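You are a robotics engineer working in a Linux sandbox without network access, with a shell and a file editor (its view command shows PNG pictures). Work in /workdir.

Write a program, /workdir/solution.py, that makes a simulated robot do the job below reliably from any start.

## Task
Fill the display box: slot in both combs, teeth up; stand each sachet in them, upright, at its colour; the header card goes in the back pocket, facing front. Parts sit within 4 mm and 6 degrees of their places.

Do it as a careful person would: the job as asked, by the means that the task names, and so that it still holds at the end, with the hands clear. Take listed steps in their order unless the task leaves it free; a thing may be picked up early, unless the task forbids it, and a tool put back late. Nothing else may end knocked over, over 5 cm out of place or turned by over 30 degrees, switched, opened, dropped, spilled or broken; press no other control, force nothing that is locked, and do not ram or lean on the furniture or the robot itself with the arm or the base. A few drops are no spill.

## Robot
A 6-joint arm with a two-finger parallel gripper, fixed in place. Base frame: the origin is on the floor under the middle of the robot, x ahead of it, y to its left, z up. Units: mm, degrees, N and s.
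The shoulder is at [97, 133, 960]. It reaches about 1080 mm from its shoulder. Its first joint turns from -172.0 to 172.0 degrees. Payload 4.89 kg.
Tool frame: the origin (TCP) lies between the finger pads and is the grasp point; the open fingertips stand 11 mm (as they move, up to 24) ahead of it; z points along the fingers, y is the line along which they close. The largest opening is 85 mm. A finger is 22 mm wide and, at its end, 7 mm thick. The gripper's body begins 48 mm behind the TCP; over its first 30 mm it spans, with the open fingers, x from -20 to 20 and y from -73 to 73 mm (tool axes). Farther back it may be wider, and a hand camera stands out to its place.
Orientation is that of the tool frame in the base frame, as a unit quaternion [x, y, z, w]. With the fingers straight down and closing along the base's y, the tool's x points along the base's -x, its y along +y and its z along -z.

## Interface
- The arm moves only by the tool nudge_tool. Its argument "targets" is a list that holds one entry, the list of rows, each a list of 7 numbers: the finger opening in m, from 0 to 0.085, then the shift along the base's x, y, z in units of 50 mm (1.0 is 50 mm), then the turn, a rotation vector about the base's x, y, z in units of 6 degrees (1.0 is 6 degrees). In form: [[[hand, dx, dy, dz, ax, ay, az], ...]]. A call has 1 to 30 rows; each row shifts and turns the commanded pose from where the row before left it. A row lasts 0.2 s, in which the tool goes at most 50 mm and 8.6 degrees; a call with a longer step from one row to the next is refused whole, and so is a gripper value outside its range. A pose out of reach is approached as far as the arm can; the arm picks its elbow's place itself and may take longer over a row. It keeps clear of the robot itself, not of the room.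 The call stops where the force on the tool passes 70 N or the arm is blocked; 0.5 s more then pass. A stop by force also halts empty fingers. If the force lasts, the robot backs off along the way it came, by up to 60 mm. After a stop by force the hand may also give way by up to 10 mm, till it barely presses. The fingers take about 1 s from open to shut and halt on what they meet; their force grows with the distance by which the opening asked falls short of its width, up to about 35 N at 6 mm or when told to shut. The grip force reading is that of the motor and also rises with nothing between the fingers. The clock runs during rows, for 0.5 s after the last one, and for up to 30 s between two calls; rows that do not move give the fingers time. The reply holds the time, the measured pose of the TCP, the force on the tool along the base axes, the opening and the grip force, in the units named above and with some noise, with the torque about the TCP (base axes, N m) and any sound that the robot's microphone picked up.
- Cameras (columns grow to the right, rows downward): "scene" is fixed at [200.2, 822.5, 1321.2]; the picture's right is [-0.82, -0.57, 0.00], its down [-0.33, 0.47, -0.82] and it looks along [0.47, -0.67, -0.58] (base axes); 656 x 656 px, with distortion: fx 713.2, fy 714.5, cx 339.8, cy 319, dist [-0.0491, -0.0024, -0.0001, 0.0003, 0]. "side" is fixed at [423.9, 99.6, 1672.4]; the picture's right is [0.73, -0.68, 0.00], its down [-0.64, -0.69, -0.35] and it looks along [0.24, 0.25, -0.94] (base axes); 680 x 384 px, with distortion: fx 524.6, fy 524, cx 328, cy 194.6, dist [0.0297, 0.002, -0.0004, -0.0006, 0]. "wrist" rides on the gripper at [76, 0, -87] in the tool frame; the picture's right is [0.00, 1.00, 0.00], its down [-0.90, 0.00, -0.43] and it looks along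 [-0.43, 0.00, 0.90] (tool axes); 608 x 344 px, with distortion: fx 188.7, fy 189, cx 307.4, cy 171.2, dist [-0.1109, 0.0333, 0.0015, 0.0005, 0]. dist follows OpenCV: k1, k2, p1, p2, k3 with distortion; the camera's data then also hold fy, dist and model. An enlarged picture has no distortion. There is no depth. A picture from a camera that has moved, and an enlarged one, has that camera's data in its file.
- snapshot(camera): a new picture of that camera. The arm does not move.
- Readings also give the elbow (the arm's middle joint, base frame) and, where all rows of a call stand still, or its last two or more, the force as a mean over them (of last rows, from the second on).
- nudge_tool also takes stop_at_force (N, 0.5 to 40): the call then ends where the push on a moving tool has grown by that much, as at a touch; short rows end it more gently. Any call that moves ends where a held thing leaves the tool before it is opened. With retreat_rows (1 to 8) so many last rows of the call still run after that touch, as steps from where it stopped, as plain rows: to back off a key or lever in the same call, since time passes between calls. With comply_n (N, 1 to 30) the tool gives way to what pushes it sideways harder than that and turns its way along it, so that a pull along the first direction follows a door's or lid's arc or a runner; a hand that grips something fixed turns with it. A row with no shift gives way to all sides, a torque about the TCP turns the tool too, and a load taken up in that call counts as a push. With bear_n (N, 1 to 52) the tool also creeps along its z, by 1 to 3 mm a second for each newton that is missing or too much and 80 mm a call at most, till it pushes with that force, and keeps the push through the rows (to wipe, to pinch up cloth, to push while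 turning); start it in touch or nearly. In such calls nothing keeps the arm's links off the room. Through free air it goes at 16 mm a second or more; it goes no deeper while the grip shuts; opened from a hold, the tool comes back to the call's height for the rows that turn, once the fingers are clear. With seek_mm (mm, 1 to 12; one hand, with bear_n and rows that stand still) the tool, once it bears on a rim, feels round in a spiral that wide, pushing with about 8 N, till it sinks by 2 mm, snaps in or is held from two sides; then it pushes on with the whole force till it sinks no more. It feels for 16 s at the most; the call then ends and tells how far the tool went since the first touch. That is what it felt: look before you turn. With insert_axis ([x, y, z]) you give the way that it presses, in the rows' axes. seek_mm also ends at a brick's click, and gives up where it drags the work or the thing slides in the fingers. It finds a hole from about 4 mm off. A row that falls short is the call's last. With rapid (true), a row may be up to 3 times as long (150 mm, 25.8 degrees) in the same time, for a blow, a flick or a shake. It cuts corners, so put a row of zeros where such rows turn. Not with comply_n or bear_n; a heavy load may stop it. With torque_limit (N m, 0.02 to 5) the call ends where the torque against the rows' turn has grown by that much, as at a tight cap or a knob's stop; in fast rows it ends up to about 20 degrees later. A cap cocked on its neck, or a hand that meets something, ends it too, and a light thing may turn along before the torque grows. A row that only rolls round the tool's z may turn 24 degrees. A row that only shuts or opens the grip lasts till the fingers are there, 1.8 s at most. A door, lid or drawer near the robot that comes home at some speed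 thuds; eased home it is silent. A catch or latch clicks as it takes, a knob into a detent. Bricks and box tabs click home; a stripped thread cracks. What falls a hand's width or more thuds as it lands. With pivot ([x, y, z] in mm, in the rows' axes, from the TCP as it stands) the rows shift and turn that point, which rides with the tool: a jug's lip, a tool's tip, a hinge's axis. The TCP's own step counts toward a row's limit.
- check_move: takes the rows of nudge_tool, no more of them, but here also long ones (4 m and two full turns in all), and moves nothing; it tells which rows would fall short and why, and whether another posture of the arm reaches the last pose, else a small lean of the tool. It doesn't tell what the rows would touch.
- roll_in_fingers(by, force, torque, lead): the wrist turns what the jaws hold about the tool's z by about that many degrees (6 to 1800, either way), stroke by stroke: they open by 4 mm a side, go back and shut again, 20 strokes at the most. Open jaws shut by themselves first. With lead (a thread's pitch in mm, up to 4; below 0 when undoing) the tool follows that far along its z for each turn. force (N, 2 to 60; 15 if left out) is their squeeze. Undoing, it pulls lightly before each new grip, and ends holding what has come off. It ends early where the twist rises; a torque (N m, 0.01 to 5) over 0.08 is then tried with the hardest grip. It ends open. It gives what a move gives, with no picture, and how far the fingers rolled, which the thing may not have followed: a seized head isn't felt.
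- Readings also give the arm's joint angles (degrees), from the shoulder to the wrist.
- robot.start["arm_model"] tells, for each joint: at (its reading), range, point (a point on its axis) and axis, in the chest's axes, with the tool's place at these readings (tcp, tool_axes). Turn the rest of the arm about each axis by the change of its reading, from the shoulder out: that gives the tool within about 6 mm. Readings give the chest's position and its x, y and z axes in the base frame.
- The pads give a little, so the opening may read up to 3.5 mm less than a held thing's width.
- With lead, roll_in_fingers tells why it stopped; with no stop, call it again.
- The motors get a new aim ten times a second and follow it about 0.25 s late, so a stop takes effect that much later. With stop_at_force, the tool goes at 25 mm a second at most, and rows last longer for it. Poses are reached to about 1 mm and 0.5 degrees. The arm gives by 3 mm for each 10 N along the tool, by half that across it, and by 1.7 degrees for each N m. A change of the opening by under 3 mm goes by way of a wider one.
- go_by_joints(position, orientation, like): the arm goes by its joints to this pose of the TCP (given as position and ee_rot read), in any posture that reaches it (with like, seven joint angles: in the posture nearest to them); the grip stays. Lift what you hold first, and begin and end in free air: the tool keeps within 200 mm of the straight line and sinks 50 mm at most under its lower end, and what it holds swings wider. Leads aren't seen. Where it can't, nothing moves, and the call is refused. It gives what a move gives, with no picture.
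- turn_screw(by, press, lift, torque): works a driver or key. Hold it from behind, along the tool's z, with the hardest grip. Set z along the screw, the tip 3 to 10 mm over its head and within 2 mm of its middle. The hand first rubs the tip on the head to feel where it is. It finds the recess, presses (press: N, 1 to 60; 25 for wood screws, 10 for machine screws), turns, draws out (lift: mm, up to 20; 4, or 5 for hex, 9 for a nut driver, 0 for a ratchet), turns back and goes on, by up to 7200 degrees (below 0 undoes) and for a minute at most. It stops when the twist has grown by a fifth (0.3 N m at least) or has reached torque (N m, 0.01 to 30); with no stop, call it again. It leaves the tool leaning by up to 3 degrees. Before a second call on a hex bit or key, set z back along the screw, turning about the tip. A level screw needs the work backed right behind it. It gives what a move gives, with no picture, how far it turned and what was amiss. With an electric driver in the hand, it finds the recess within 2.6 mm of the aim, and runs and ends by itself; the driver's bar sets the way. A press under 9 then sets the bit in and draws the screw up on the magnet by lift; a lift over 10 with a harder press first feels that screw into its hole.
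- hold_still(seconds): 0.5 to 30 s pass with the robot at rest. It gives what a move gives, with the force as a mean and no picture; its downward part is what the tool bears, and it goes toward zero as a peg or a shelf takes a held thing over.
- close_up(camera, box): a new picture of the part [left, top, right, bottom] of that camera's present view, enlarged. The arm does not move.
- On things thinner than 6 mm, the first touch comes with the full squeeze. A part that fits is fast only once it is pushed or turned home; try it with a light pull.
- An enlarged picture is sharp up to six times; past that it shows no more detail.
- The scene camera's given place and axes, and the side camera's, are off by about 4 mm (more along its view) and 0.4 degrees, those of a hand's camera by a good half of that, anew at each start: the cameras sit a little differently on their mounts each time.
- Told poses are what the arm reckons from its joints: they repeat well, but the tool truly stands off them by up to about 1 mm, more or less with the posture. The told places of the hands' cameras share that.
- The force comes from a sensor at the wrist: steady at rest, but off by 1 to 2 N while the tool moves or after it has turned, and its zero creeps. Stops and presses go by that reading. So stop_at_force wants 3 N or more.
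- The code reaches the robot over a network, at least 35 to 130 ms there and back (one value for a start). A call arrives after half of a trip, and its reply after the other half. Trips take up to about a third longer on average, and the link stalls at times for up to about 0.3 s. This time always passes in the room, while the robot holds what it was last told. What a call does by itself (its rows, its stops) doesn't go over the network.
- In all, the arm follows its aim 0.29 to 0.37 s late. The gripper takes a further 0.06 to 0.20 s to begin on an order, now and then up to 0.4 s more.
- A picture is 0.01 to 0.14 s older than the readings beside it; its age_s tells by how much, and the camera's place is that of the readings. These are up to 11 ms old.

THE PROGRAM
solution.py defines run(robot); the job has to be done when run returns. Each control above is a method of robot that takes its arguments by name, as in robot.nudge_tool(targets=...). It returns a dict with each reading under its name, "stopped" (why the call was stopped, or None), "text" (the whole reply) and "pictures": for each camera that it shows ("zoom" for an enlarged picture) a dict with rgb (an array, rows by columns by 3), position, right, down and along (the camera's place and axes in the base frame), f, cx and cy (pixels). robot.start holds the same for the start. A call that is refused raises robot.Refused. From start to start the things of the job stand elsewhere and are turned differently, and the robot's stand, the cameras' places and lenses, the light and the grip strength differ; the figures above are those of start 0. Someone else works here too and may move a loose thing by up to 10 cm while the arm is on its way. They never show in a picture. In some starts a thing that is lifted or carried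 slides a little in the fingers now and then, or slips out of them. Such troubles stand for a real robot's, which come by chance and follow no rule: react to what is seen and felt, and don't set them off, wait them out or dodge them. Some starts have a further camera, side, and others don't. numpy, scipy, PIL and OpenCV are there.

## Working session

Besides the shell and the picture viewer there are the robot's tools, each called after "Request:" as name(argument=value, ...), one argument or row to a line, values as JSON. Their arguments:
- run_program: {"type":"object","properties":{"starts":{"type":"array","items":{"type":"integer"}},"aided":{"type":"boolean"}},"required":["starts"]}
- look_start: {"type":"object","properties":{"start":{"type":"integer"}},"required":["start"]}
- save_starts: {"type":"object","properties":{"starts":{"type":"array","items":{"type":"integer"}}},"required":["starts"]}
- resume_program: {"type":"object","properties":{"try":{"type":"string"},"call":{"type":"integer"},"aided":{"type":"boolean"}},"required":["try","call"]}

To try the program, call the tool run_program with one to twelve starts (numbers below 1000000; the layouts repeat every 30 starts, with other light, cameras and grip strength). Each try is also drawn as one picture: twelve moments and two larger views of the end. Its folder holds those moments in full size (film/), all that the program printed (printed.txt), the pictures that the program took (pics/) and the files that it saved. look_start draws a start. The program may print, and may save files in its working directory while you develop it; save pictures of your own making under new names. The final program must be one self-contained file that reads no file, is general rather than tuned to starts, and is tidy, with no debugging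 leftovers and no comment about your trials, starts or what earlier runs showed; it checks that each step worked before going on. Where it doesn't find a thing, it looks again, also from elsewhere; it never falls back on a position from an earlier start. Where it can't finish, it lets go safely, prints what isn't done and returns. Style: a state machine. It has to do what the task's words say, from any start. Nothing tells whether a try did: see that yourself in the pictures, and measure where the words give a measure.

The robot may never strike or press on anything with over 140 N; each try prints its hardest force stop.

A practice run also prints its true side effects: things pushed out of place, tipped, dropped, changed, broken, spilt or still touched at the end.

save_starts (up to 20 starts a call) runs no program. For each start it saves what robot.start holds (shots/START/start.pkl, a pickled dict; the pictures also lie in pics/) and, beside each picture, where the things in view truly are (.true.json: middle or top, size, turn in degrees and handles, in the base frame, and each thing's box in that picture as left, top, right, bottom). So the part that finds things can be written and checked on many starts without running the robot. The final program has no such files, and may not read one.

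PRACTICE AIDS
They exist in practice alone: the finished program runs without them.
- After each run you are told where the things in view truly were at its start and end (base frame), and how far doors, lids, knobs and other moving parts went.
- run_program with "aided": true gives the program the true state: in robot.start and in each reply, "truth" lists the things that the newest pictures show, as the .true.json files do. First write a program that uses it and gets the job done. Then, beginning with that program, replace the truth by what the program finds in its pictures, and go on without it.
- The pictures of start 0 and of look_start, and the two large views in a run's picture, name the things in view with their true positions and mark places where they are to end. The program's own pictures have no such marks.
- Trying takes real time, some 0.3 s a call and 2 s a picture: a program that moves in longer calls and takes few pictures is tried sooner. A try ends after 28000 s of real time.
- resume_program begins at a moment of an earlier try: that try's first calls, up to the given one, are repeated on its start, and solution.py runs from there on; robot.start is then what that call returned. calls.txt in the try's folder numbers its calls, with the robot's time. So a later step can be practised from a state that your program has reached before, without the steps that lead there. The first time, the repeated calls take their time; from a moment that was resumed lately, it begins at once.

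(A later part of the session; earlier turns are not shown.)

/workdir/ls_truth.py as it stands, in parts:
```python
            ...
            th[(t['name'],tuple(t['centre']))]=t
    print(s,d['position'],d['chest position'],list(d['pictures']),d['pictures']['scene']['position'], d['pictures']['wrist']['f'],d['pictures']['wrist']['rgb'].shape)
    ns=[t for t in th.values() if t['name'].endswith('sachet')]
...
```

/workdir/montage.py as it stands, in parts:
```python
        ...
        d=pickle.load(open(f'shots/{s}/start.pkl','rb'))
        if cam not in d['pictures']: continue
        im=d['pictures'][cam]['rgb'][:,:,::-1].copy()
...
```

View /workdir/pics/m_scene_0.jpg

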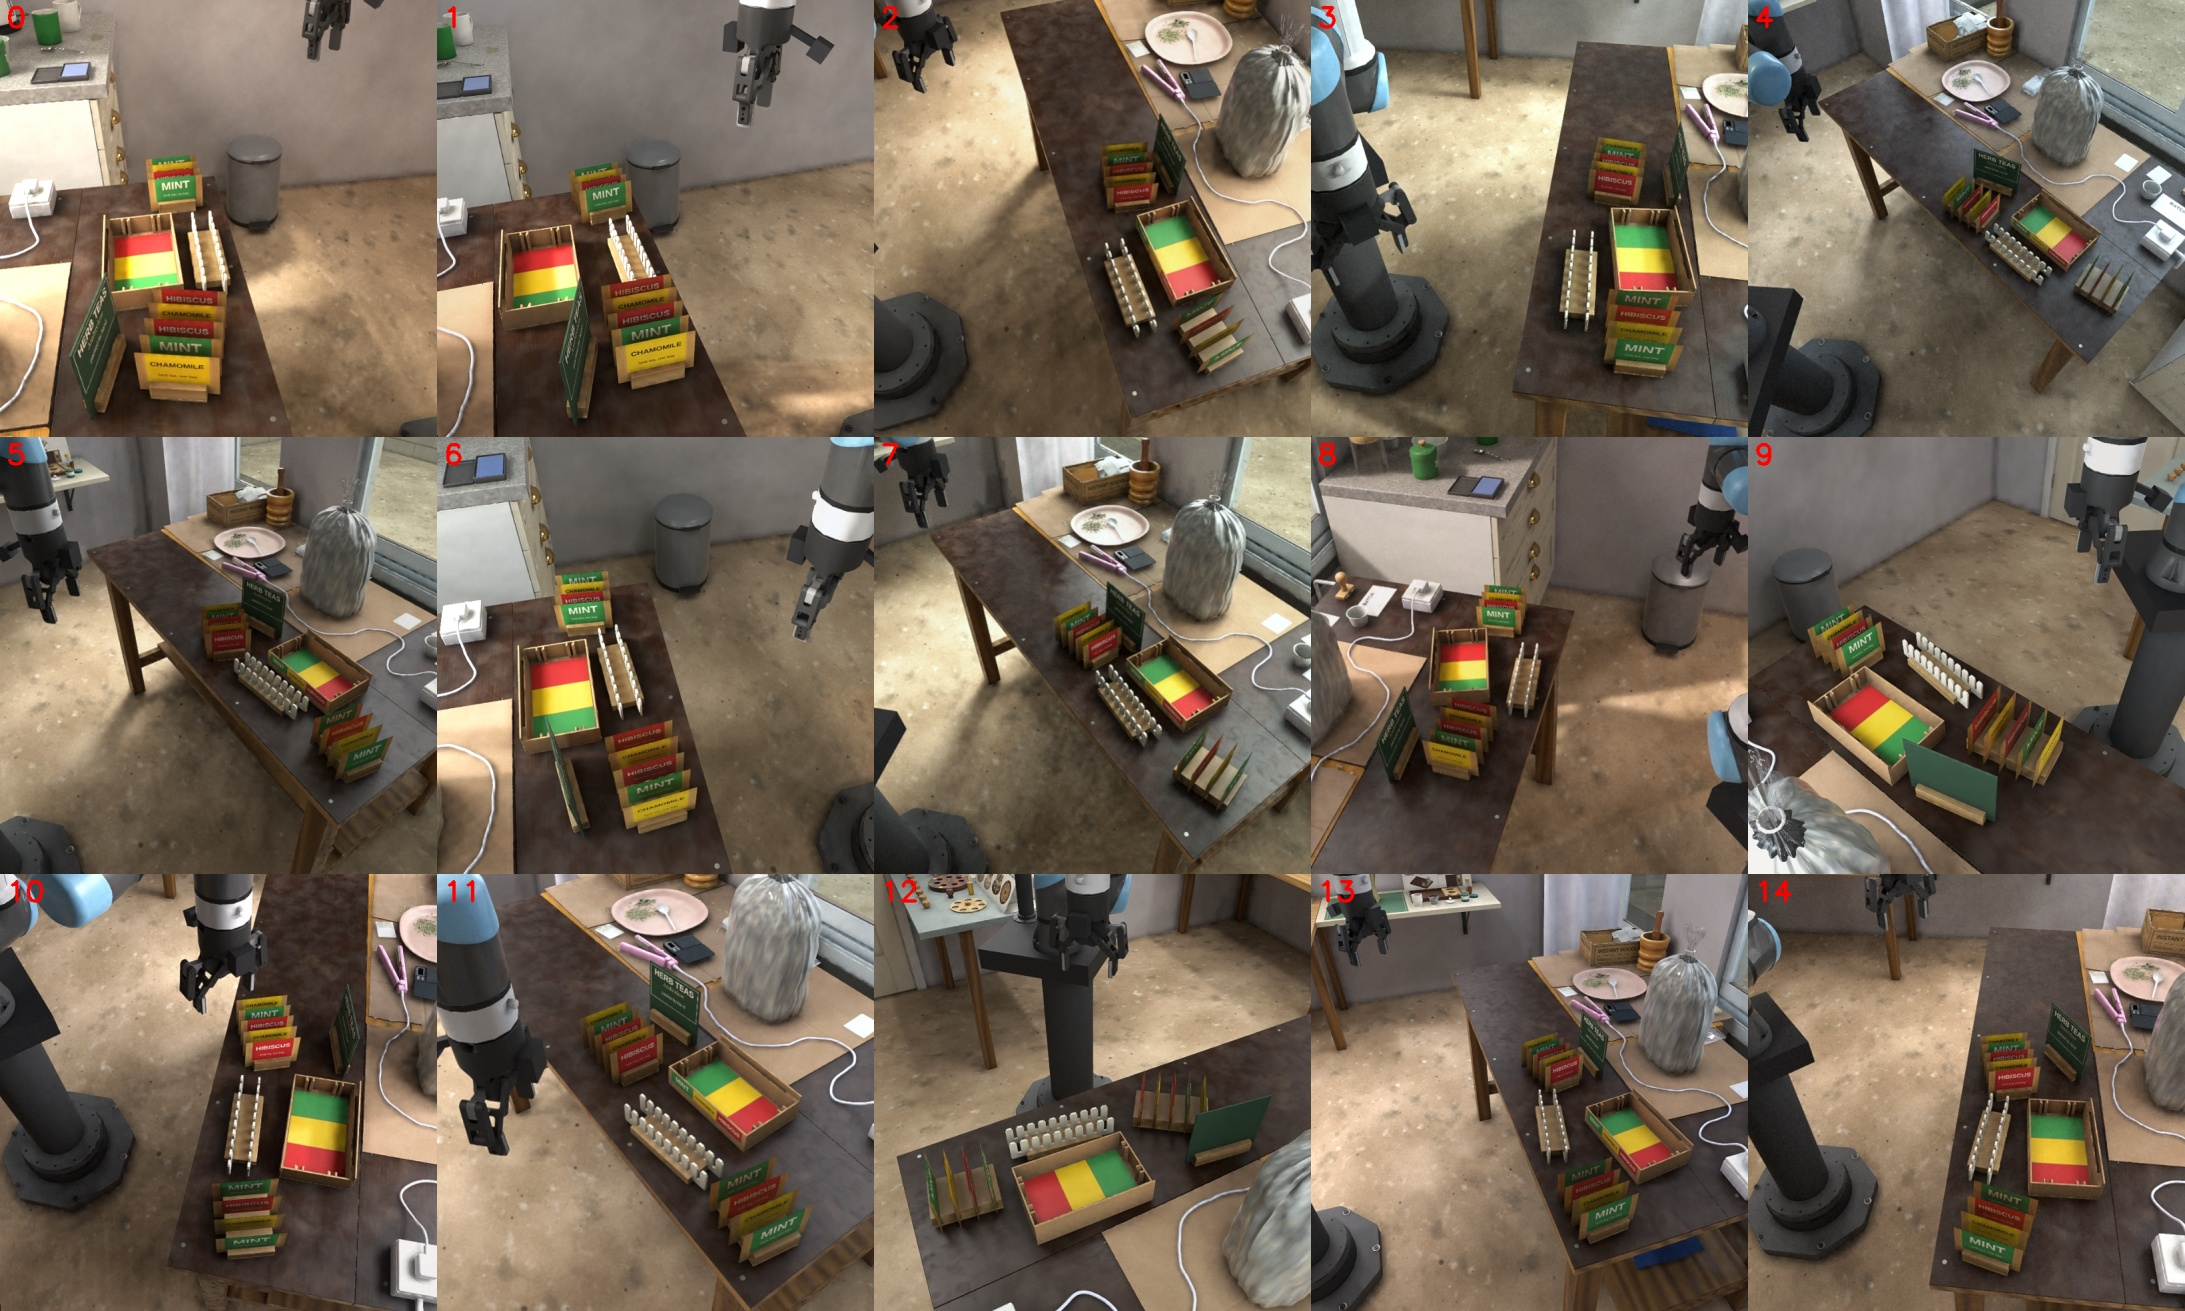

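View /workdir/pics/m_scene_15.jpg

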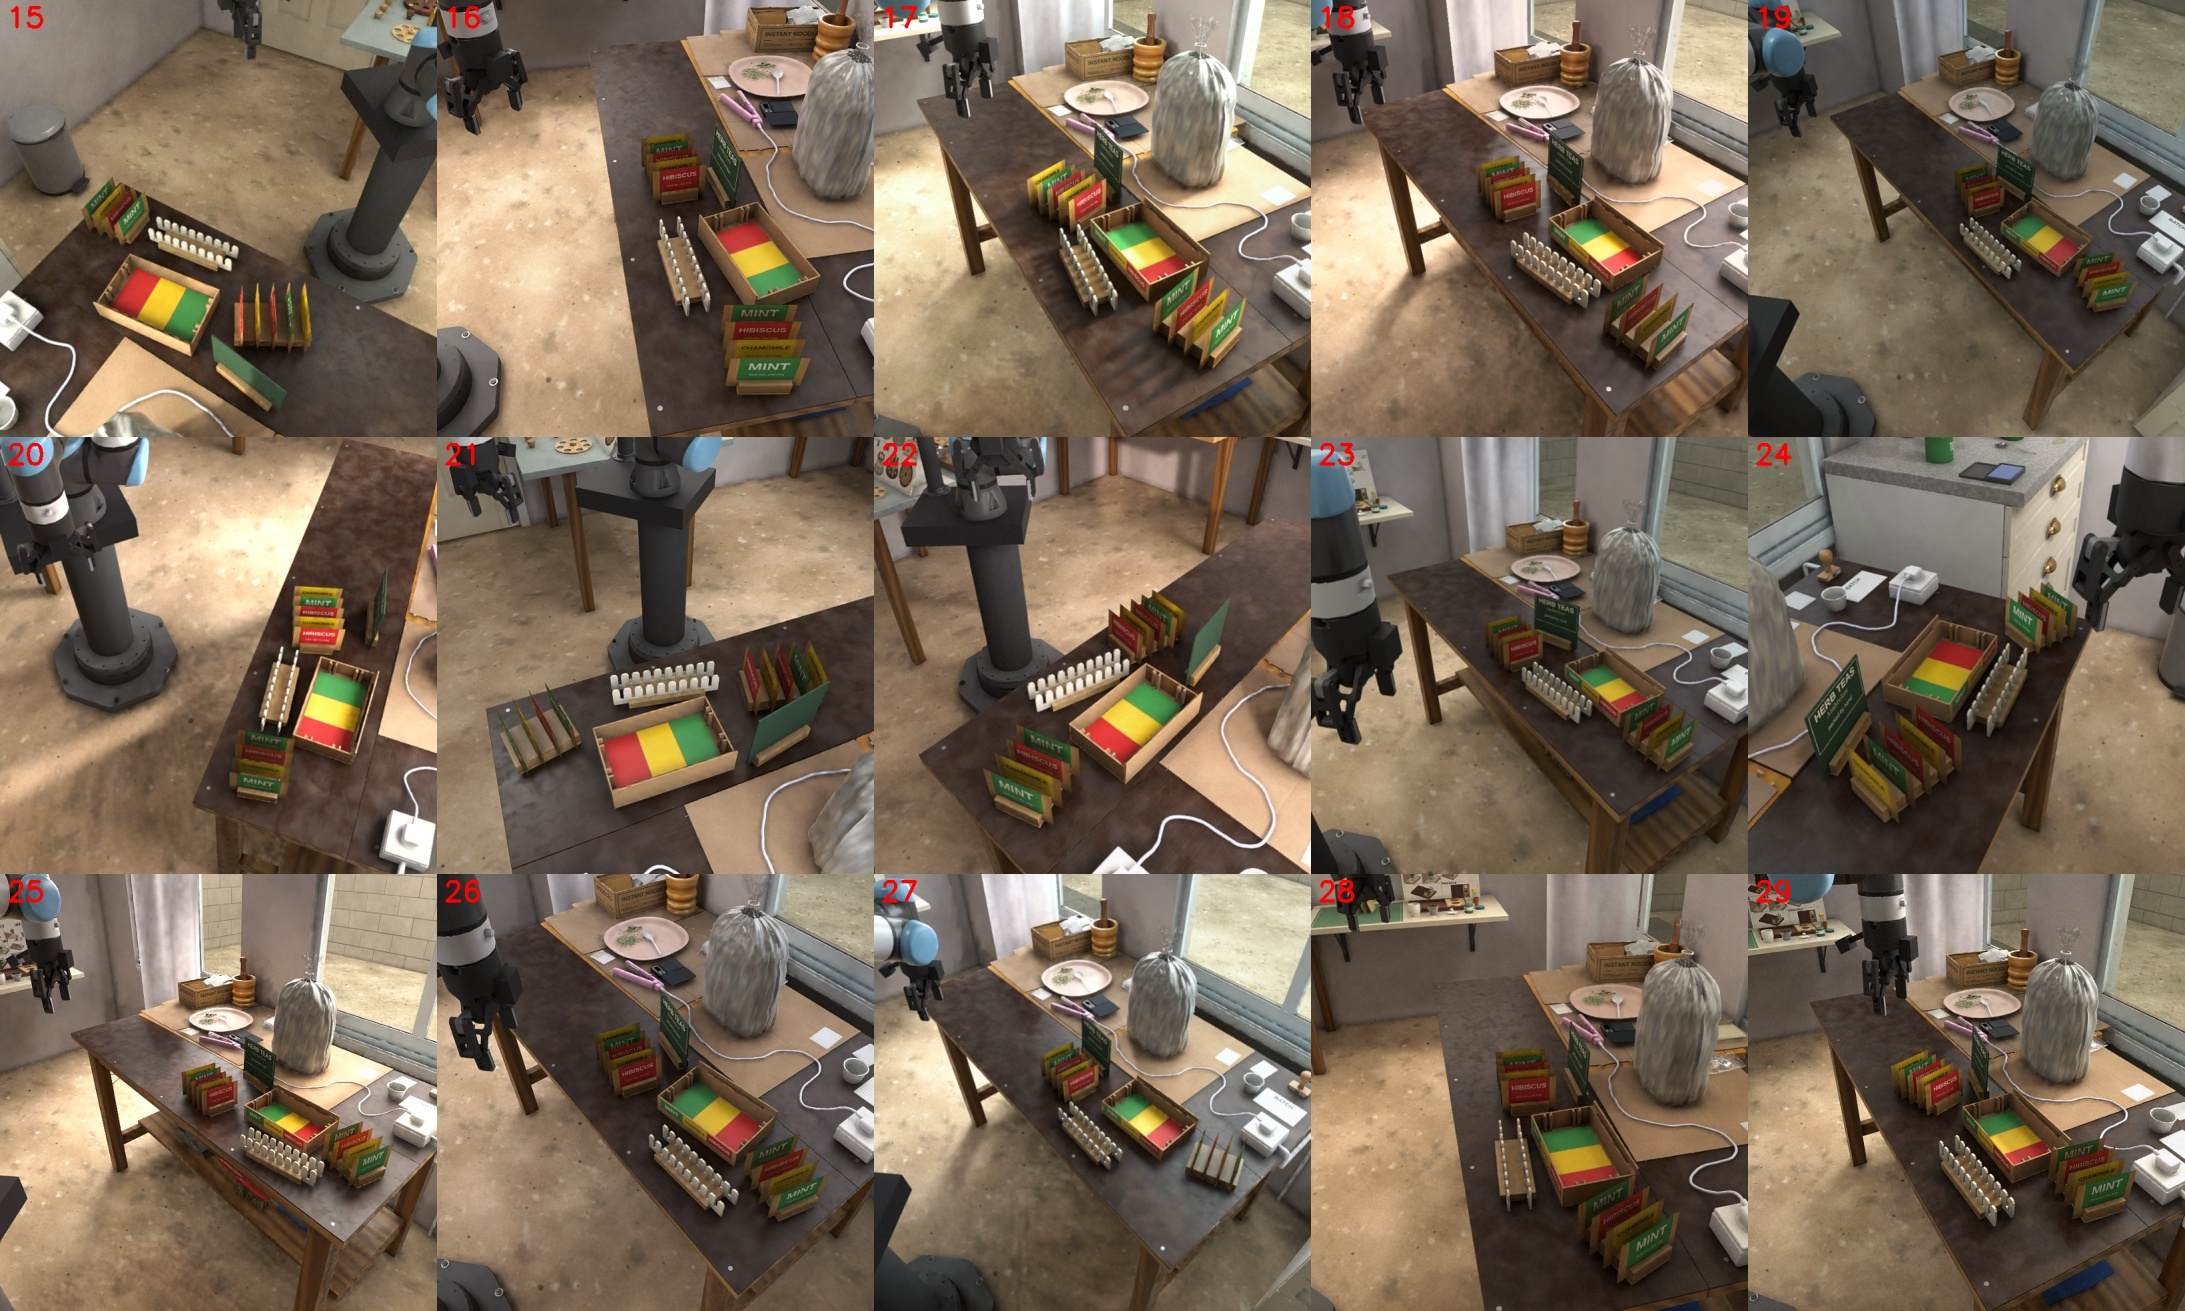

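```bash
cd /workdir; mkdir -p dev; cat > solution.py <<'E'
import numpy as np, pickle, json
from scipy.spatial.transform import Rotation as Rot

def down(yaw, pitch=0.0):
    # tool x = -(cos yaw, sin yaw): camera sits on the side opposite to yaw and looks along yaw
    return Rot.from_euler('z', yaw, degrees=True) * Rot.from_euler('y', -pitch, degrees=True) * Rot.from_quat([0,1,0,0])

class Arm:
    def __init__(s, robot):
        s.r = robot; s.last = robot.start
        s.p = np.array(robot.start['position'], float); s.R = Rot.from_quat(robot.start['ee_rot']); s.g = 0.085
    def go(s, p, R=None, g=None, step=45, **kw):
        p = np.array(p, float); R = s.R if R is None else R; g = s.g if g is None else g
        d = p - s.p; rv = (R * s.R.inv()).as_rotvec(degrees=True)
        n = int(max(1, np.ceil(np.linalg.norm(d)/step), np.ceil(np.linalg.norm(rv)/8)))
        row = [g, *(d/n/50), *(rv/n/6)]
        while n > 0:
            k = min(n, 30); n -= k
            s.last = s.r.nudge_tool(targets=[[row]*k], **kw)
        s.p, s.R, s.g = p, R, g
        print(np.round(p,1), s.last['text'].replace('\n',' | '), list(s.last.get('pictures',{})))
        return s.last

def run(robot):
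    a = Arm(robot)
    T = robot.start['truth']
    print(json.dumps(T))
    th = T if isinstance(T, list) else T['things']
    box = [t for t in th if t['name']=='display box'][0]
    c = np.array(box['centre']); yaw = box['yaw']+90
    f = np.array([np.cos(np.radians(yaw)), np.sin(np.radians(yaw)), 0])
    a.go([c[0]-100*f[0], c[1]-100*f[1], 1000], down(yaw))
    r = robot.snapshot(camera='wrist'); print(r['text'])
    a.go([c[0]-20*f[0], c[1]-20*f[1], 860], down(yaw))
    r = robot.snapshot(camera='wrist')
    r = robot.close_up(camera='wrist', box=[150, 20, 460, 260]); print(r['text'], {k:(v if k!='rgb' else v.shape) for k,v in r['pictures']['zoom'].items()})
    r = robot.close_up(camera='wrist', box=[170, 60, 270, 200]); print(r['text'], {k:(v if k!='rgb' else v.shape) for k,v in r['pictures']['zoom'].items()})
    a.go([c[0]-130*f[0], c[1]-130*f[1], 830], down(yaw))
    r = robot.snapshot(camera='wrist')
    r = robot.close_up(camera='wrist', box=[150, 20, 460, 260])
    a.go([c[0]-130*f[0], c[1]-130*f[1], 950], down(yaw))
    r = robot.close_up(camera='scene', box=[140, 300, 360, 480])
    r = robot.close_up(camera='scene', box=[190, 420, 350, 620])
    r = robot.close_up(camera='side', box=[280, 110, 420, 260])
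    print(json.dumps(r['truth']))
E
```

```text
(no output)
```

Request:
run_program(
  starts=[0],
  aided=true,
)

```text
start 0: the program ran to its end; ended at 8 s after 13 calls; force stops 0; side effects: none; picture: runs/004_start0/film.png
truly, at the start (base frame, mm): display box middle [722.0, 360.0, 748.0], turned -44.0 degrees; card comb middle [620.0, 260.0, 745.0], turned -46.0 degrees; card comb middle [646.0, 286.0, 745.0], turned -46.0 degrees; mint sachet middle [792.0, 175.0, 764.0], turned 46.0 degrees; mint sachet middle [507.0, 503.0, 764.0], turned 31.0 degrees; mint sachet middle [859.0, 110.0, 764.0], turned 46.0 degrees; chamomile sachet middle [539.0, 449.0, 764.0], turned 31.0 degrees; chamomile sachet middle [837.0, 132.0, 764.0], turned 46.0 degrees; chamomile sachet middle [491.0, 529.0, 764.0], turned 31.0 degrees; hibiscus sachet middle [815.0, 153.0, 764.0], turned 46.0 degrees; hibiscus sachet middle [523.0, 476.0, 764.0], turned 31.0 degrees; hibiscus sachet middle [555.0, 423.0, 764.0], turned 31.0 degrees; header card middle [599.0, 570.0, 791.0], turned -60.0 degrees; comb rack middle [633.0, 273.0, 728.0], turned 44.0 degrees
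truly, at the end (base frame, mm): display box middle [722.0, 360.0, 748.0], turned -44.0 degrees; card comb middle [620.0, 260.0, 745.0], turned -46.0 degrees; card comb middle [646.0, 286.0, 745.0], turned -46.0 degrees; mint sachet middle [792.0, 175.0, 764.0], turned 46.0 degrees; mint sachet middle [507.0, 503.0, 764.0], turned 31.0 degrees; mint sachet middle [859.0, 110.0, 764.0], turned 46.0 degrees; chamomile sachet middle [539.0, 449.0, 764.0], turned 31.0 degrees; chamomile sachet middle [837.0, 132.0, 764.0], turned 46.0 degrees; chamomile sachet middle [491.0, 529.0, 764.0], turned 31.0 degrees; hibiscus sachet middle [815.0, 153.0, 764.0], turned 46.0 degrees; hibiscus sachet middle [523.0, 476.0, 764.0], turned 31.0 degrees; hibiscus sachet middle [555.0, 423.0, 764.0], turned 31.0 degrees; header card middle [599.0, 570.0, 791.0], turned -60.0 degrees; comb rack middle [633.0, 273.0, 728.0], turned 44.0 degrees; sachet rack middle [826.0, 143.0, 734.0], turned -44.0 degrees; sachet rack middle [523.0, 476.0, 734.0], turned -59.0 degrees
 92.5, 114.6, 90.1, -33.1] | elbow: [214.0, 41.9, 1353.9] | joints allow a turn about the tool's z of: [200.0, -140.0] | chest position: [-0.1, -0.1, 960.1] | chest axes: [[1.0, 0.0, 0.0], [0.0, 1.0, 0.0], [0.0, 0.0, 1.0]] []
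[{"name": "display box", "centre": [722.0, 360.0, 748.0], "size": [214.0, 134.0, 57.0], "yaw": -44.0, "tilt": 0, "foot_top_z": [720.0, 777.0]}, {"name": "card comb", "centre": [620.0, 260.0, 745.0], "size": [207.0, 4.0, 42.0], "yaw": -46.0, "tilt": 0, "foot_top_z": [724.0, 766.0]}, {"name": "card comb", "centre": [646.0, 286.0, 745.0], "size": [207.0, 4.0, 42.0], "yaw": -46.0, "tilt": 0, "foot_top_z": [724.0, 766.0]}, {"name": "mint sachet", "centre": [792.0, 175.0, 764.0], "size": [115.0, 5.0, 80.0], "yaw": 46.0, "tilt": 0, "foot_top_z": [724.0, 804.0]}, {"name": "mint sachet", "centre": [507.0, 503.0, 764.0], "size": [115.0, 5.0, 80.0], "yaw": 31.0, "tilt": 0, "foot_top_z": [724.0, 804.0]}, {"name": "mint sachet", "centre": [859.0, 110.0, 764.0], "size": [115.0, 5.0, 80.0], "yaw": 46.0, "tilt": 0, "foot_top_z": [724.0, 804.0]}, {"name": "chamomile sachet", "centre": [539.0, 449.0, 764.0], "size": [115.0, 5.0, 80.0], "yaw": 31.0, "tilt": 0, "foot_top_z": [724.0, 804.0]}, {"name": "chamomile sachet", "centre": [837.0, 132.0, 764.0], "size": [115.0, 5.0, 80.0], "yaw": 46.0, "tilt": 0, "foot_top_z": [724.0, 804.0]}, {"name": "chamomile sachet", "centre": [491.0, 529.0, 764.0], "size": [115.0, 5.0, 80.0], "yaw": 31.0, "tilt": 0, "foot_top_z": [724.0, 804.0]}, {"name": "hibiscus sachet", "centre": [815.0, 153.0, 764.0], "size": [115.0, 5.0, 80.0], "yaw": 46.0, "tilt": 0, "foot_top_z": [724.0, 804.0]}, {"name": "hibiscus sachet", "centre": [523.0, 476.0, 764.0], "size": [115.0, 5.0, 80.0], "yaw": 31.0, "tilt": 0, "foot_top_z": [724.0, 804.0]}, {"name": "hibiscus sachet", "centre": [555.0, 423.0, 764.0], "size": [115.0, 5.0, 80.0], "yaw": 31.0, "tilt": 0, "foot_top_z": [724.0, 804.0]}, {"name": "header card", "centre": [599.0, 570.0, 791.0], "size": [150.0, 3.0, 135.0], "yaw":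 -60.0, "tilt": 2, "foot_top_z": [724.0, 859.0]}, {"name": "comb rack", "centre": [633.0, 273.0, 728.0], "size": [62.0, 150.0, 16.0], "yaw": 44.0, "tilt": 0, "foot_top_z": [720.0, 736.0]}, {"name": "sachet rack", "centre": [826.0, 143.0, 734.0], "size": [119.0, 80.0, 28.0], "yaw": -44.0, "tilt": 0, "foot_top_z": [720.0, 748.0]}, {"name": "sachet rack", "centre": [523.0, 476.0, 734.0], "size": [150.0, 80.0, 28.0], "yaw": -59.0, "tilt": 0, "foot_top_z": [720.0, 748.0]}]
```

```bash
cd /workdir; ls -la runs/004_start0 runs/004_start0/pics; cut -c1-900 runs/004_start0/printed.txt | tail -n +2 | head -60; cat runs/004_start0/calls.txt | cut -c1-200
```

```text
runs/004_start0:
total 868
drwxr-xr-x 4 agent agent   4096 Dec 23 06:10 .
drwxr-xr-x 4 agent agent   4096 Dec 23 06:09 ..
-rw-r--r-- 1 agent agent    233 Jan  1  1970 calls.txt
drwxr-xr-x 2 agent agent   4096 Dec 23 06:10 film
-rw-r--r-- 1 agent agent 853200 Jan  1  1970 film.png
drwxr-xr-x 2 agent agent   4096 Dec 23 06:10 pics
-rw-r--r-- 1 agent agent   6748 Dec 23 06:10 printed.txt
-rw-r--r-- 1 agent agent   2415 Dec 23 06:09 solution.py

runs/004_start0/pics:
total 4672
drwxr-xr-x 2 agent agent   4096 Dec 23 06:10 .
drwxr-xr-x 4 agent agent   4096 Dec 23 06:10 ..
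-rw-r--r-- 1 agent agent    276 Jan  1  1970 000_scene.json
-rw-r--r-- 1 agent agent 588859 Jan  1  1970 000_scene.png
-rw-r--r-- 1 agent agent    271 Jan  1  1970 000_side.json
-rw-r--r-- 1 agent agent 339070 Jan  1  1970 000_side.png
-rw-r--r-- 1 agent agent    269 Jan  1  1970 000_wrist.json
-rw-r--r-- 1 agent agent 320982 Jan  1  1970 000_wrist.png
-rw-r--r-- 1 agent agent    274 Jan  1  1970 002_wrist.json
-rw-r--r-- 1 agent agent 324116 Jan  1  1970 002_wrist.png
-rw-r--r-- 1 agent agent    273 Jan  1  1970 004_wrist.json
-rw-r--r-- 1 agent agent 330828 Jan  1  1970 004_wrist.png
-rw-r--r-- 1 agent agent    195 Jan  1  1970 005_zoom.json
-rw-r--r-- 1 agent agent 332268 Jan  1  1970 005_zoom.png
-rw-r--r-- 1 agent agent    194 Jan  1  1970 006_zoom.json
-rw-r--r-- 1 agent agent 321856 Jan  1  1970 006_zoom.png
-rw-r--r-- 1 agent agent    272 Jan  1  1970 009_wrist.json
-rw-r--r-- 1 agent agent 323716 Jan  1  1970 009_wrist.png
-rw-r--r-- 1 agent agent    193 Jan  1  1970 010_zoom.json
-rw-r--r-- 1 agent agent 329981 Jan  1  1970 010_zoom.png
-rw-r--r-- 1 agent agent    198 Jan  1  1970 012_zoom.json
-rw-r--r-- 1 agent agent 590648 Jan  1  1970 012_zoom.png
-rw-r--r-- 1 agent agent    199 Jan  1  1970 013_zoom.json
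-rw-r--r-- 1 agent agent 563608 Jan  1  1970 013_zoom.png
-rw-r--r-- 1 agent agent    194 Jan  1  1970 014_zoom.json
-rw-r--r-- 1 agent agent 334716 Jan  1  1970 014_zoom.png
[ 652.5  288.1 1000. ] time_s: 2.3 | position: [651.9, 289.2, 999.2] | ee_rot: [-0.39, 0.921, -0.001, 0.002] | contact_force: [0.6, 3.8, 2.1] | torque: [-0.57, 0.03, 0.0] | gripper_width: 85.3 | finger_force: 0.0 | joint angles: [14.3, 23.2, 0.0, 83.0, 106.5, 90.1, -31.6] | elbow: [220.9, 48.1, 1350.8] | joints allow a turn about the tool's z of: [200.0, -140.0] | chest position: [-0.1, -0.1, 960.1] | chest axes: [[1.0, 0.0001, 0.0], [-0.0001, 1.0, 0.0], [0.0, 0.0, 1.0]] []
taken
[708.1 345.6 860. ] time_s: 4.0 | position: [707.3, 346.6, 859.4] | ee_rot: [-0.389, 0.921, -0.001, 0.002] | contact_force: [0.4, 3.9, 2.1] | torque: [-0.59, 0.0, -0.01] | gripper_width: 85.3 | finger_force: 0.1 | joint angles: [17.7, 40.3, 0.0, 77.6, 118.0, 90.1, -28.2] | elbow: [319.9, 90.0, 1284.0] | joints allow a turn about the tool's z of: [200.0, -140.0] | chest position: [-0.1, -0.1, 960.1] | chest axes: [[1.0, 0.0, 0.0], [0.0, 1.0, 0.0], [0.0, 0.0, 1.0]] []
1.31 times; it has an f, cx and cy of its own {'position': array([654.5, 292.1, 945.9]), 'right': array([-0.7171,  0.6969, -0.0043]), 'down': array([0.6273, 0.6481, 0.4318]), 'along': array([ 0.3037,  0.307 , -0.9019]), 'f': 247.5, 'cx': 307.8, 'cy': 219.6, 'age_s': 0.036, 'rgb': (346, 608, 3)}
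2.28 times; it has an f, cx and cy of its own {'position': array([654.4, 292. , 946. ]), 'right': array([-0.7171,  0.6969, -0.0043]), 'down': array([0.6271, 0.648 , 0.4321]), 'along': array([ 0.304 ,  0.3072, -0.9018]), 'f': 430.3, 'cx': 517.7, 'cy': 276.5, 'age_s': 0.026, 'rgb': (346, 608, 3)}
[631.7 266.5 830. ] time_s: 5.6 | position: [631.0, 267.4, 829.6] | ee_rot: [-0.39, 0.921, 0.0, 0.001] | contact_force: [1.0, 4.1, 2.6] | torque: [-0.63, 0.1, -0.01] | gripper_width: 85.3 | finger_force: 0.1 | joint angles: [12.8, 30.7, 0.0, 99.7, 130.5, 90.0, -33.1] | elbow: [269.8, 55.2, 1325.1] | joints allow a turn about the tool's z of: [200.0, -140.0] | chest position: [-0.2, -0.1, 960.1] | chest axes: [[1.0, 0.0, 0.0], [0.0, 1.0, 0.0], [0.0, 0.0, 1.0]] []
[631.7 266.5 950. ] time_s: 7.2 | position: [631.4, 267.1, 949.4] | ee_rot: [-0.39, 0.921, -0.001, 0.0] | contact_force: [0.6, 4.1, 2.0] | torque: [-0.63, 0.05, -0.01] | gripper_width: 85.3 | finger_force: 0.1 | joint angles: [12.8, 22.0, 0.0, 92.5, 114.6, 90.1, -33.1] | elbow: [214.0, 41.9, 1353.9] | joints allow a turn about the tool's z of: [200.0, -140.0] | chest position: [-0.1, -0.1, 960.1] | chest axes: [[1.0, 0.0, 0.0], [0.0, 1.0, 0.0], [0.0, 0.0, 1.0]] []
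[{"name": "display box", "centre": [722.0, 360.0, 748.0], "size": [214.0, 134.0, 57.0], "yaw": -44.0, "tilt": 0, "foot_top_z": [720.0, 777.0]}, {"name": "card comb", "centre": [620.0, 260.0, 745.0], "size": [207.0, 4.0, 42.0], "yaw": -46.0, "tilt": 0, "foot_top_z": [724.0, 766.0]}, {"name": "card comb", "centre": [646.0, 286.0, 745.0], "size": [207.0, 4.0, 42.0], "yaw": -46.0, "tilt": 0, "foot_top_z": [724.0, 766.0]}, {"name": "mint sachet", "centre": [792.0, 175.0, 764.0], "size": [115.0, 5.0, 80.0], "yaw": 46.0, "tilt": 0, "foot_top_z": [724.0, 804.0]}, {"name": "mint sachet", "centre": [507.0, 503.0, 764.0], "size": [115.0, 5.0, 80.0], "yaw": 31.0, "tilt": 0, "foot_top_z": [724.0, 804.0]}, {"name": "mint sachet", "centre": [859.0, 110.0, 764.0], "size": [115.0, 5.0, 80.0], "yaw": 46.0, "tilt": 0, "foot_top_z": [724.0, 804.0]}, {"name": "chamomile sachet", "centre": [539.0, 449.0, 764.
1 2.3 s nudge_tool
2 2.4 s snapshot
3 4.0 s nudge_tool
4 4.1 s snapshot
5 4.2 s close_up
6 4.2 s close_up
7 5.6 s nudge_tool
8 5.7 s snapshot
9 5.8 s close_up
10 7.2 s nudge_tool
11 7.3 s close_up
12 7.4 s close_up
13 7.5 s close_up
```

View /workdir/runs/004_start0/film.png

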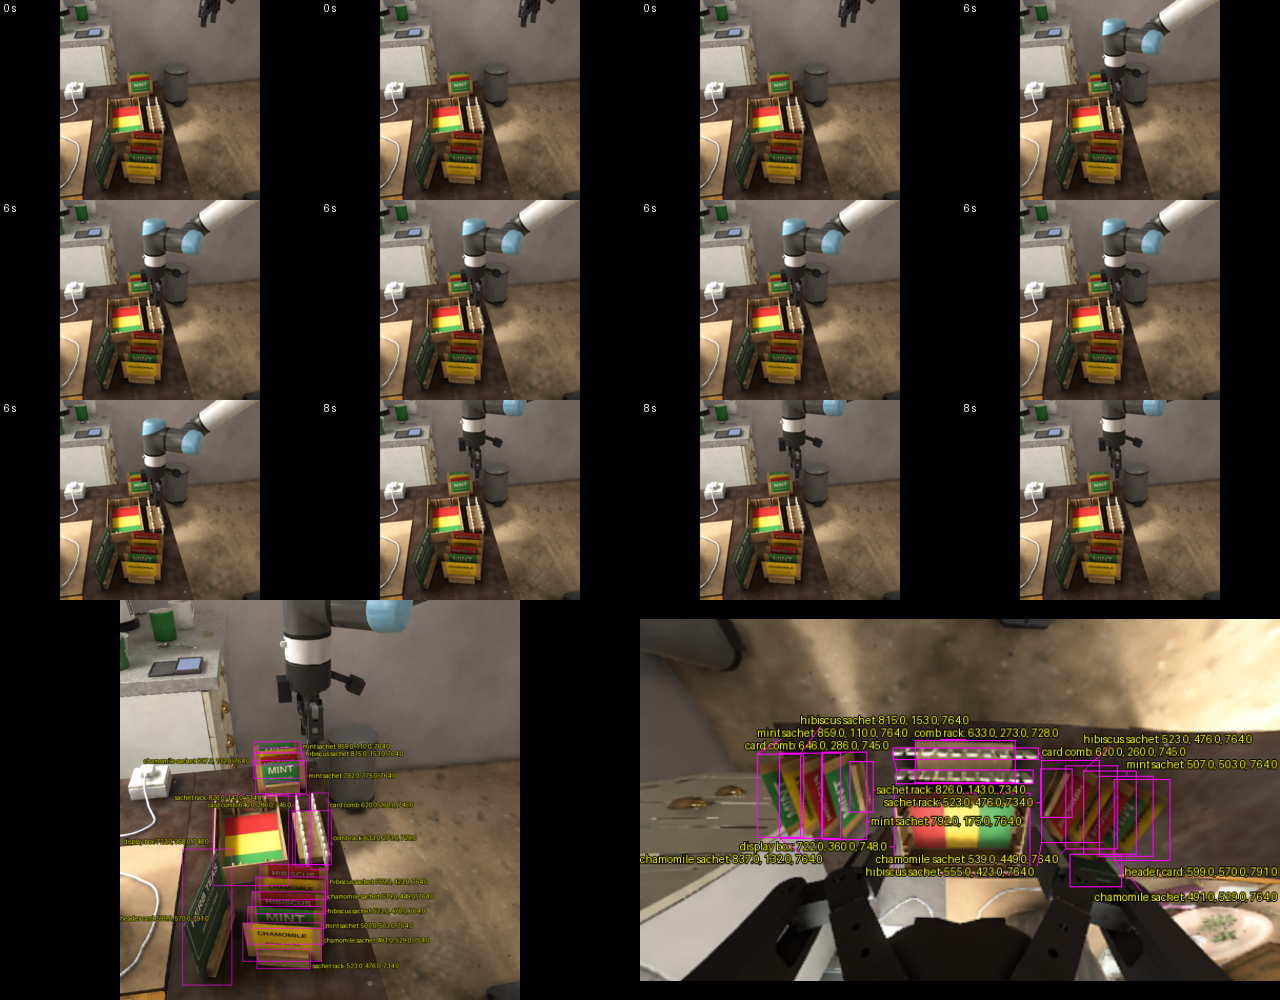

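```bash
cd /workdir; cat > dev/tile.py <<'E'
import sys,cv2,numpy as np
out=sys.argv[1]; n=int(sys.argv[2]); sc=float(sys.argv[3]); ims=[]
for f in sys.argv[4:]:
    im=cv2.imread(f); im=cv2.resize(im,None,fx=sc,fy=sc,interpolation=cv2.INTER_CUBIC if sc>1 else cv2.INTER_AREA)
    cv2.putText(im,f.split('/')[-1][:-4],(5,18),0,0.55,(0,255,255),1,cv2.LINE_AA); ims.append(im)
h=max(i.shape[0] for i in ims); w=max(i.shape[1] for i in ims)
rows=(len(ims)+n-1)//n
o=np.zeros((rows*h,n*w,3),np.uint8)
for k,i in enumerate(ims):
    o[k//n*h:k//n*h+i.shape[0],k%n*w:k%n*w+i.shape[1]]=i
cv2.imwrite(out,o,[cv2.IMWRITE_JPEG_QUALITY,92] if out.endswith('jpg') else [])
E
cd runs/004_start0/pics; python3 ../../../dev/tile.py /workdir/pics/a.jpg 2 1.5 002_wrist.png 004_wrist.png 005_zoom.png 006_zoom.png 009_wrist.png 010_zoom.png; python3 ../../../dev/tile.py /workdir/pics/b.jpg 3 1 012_zoom.png 013_zoom.png 014_zoom.png
```

```text
(no output)
```

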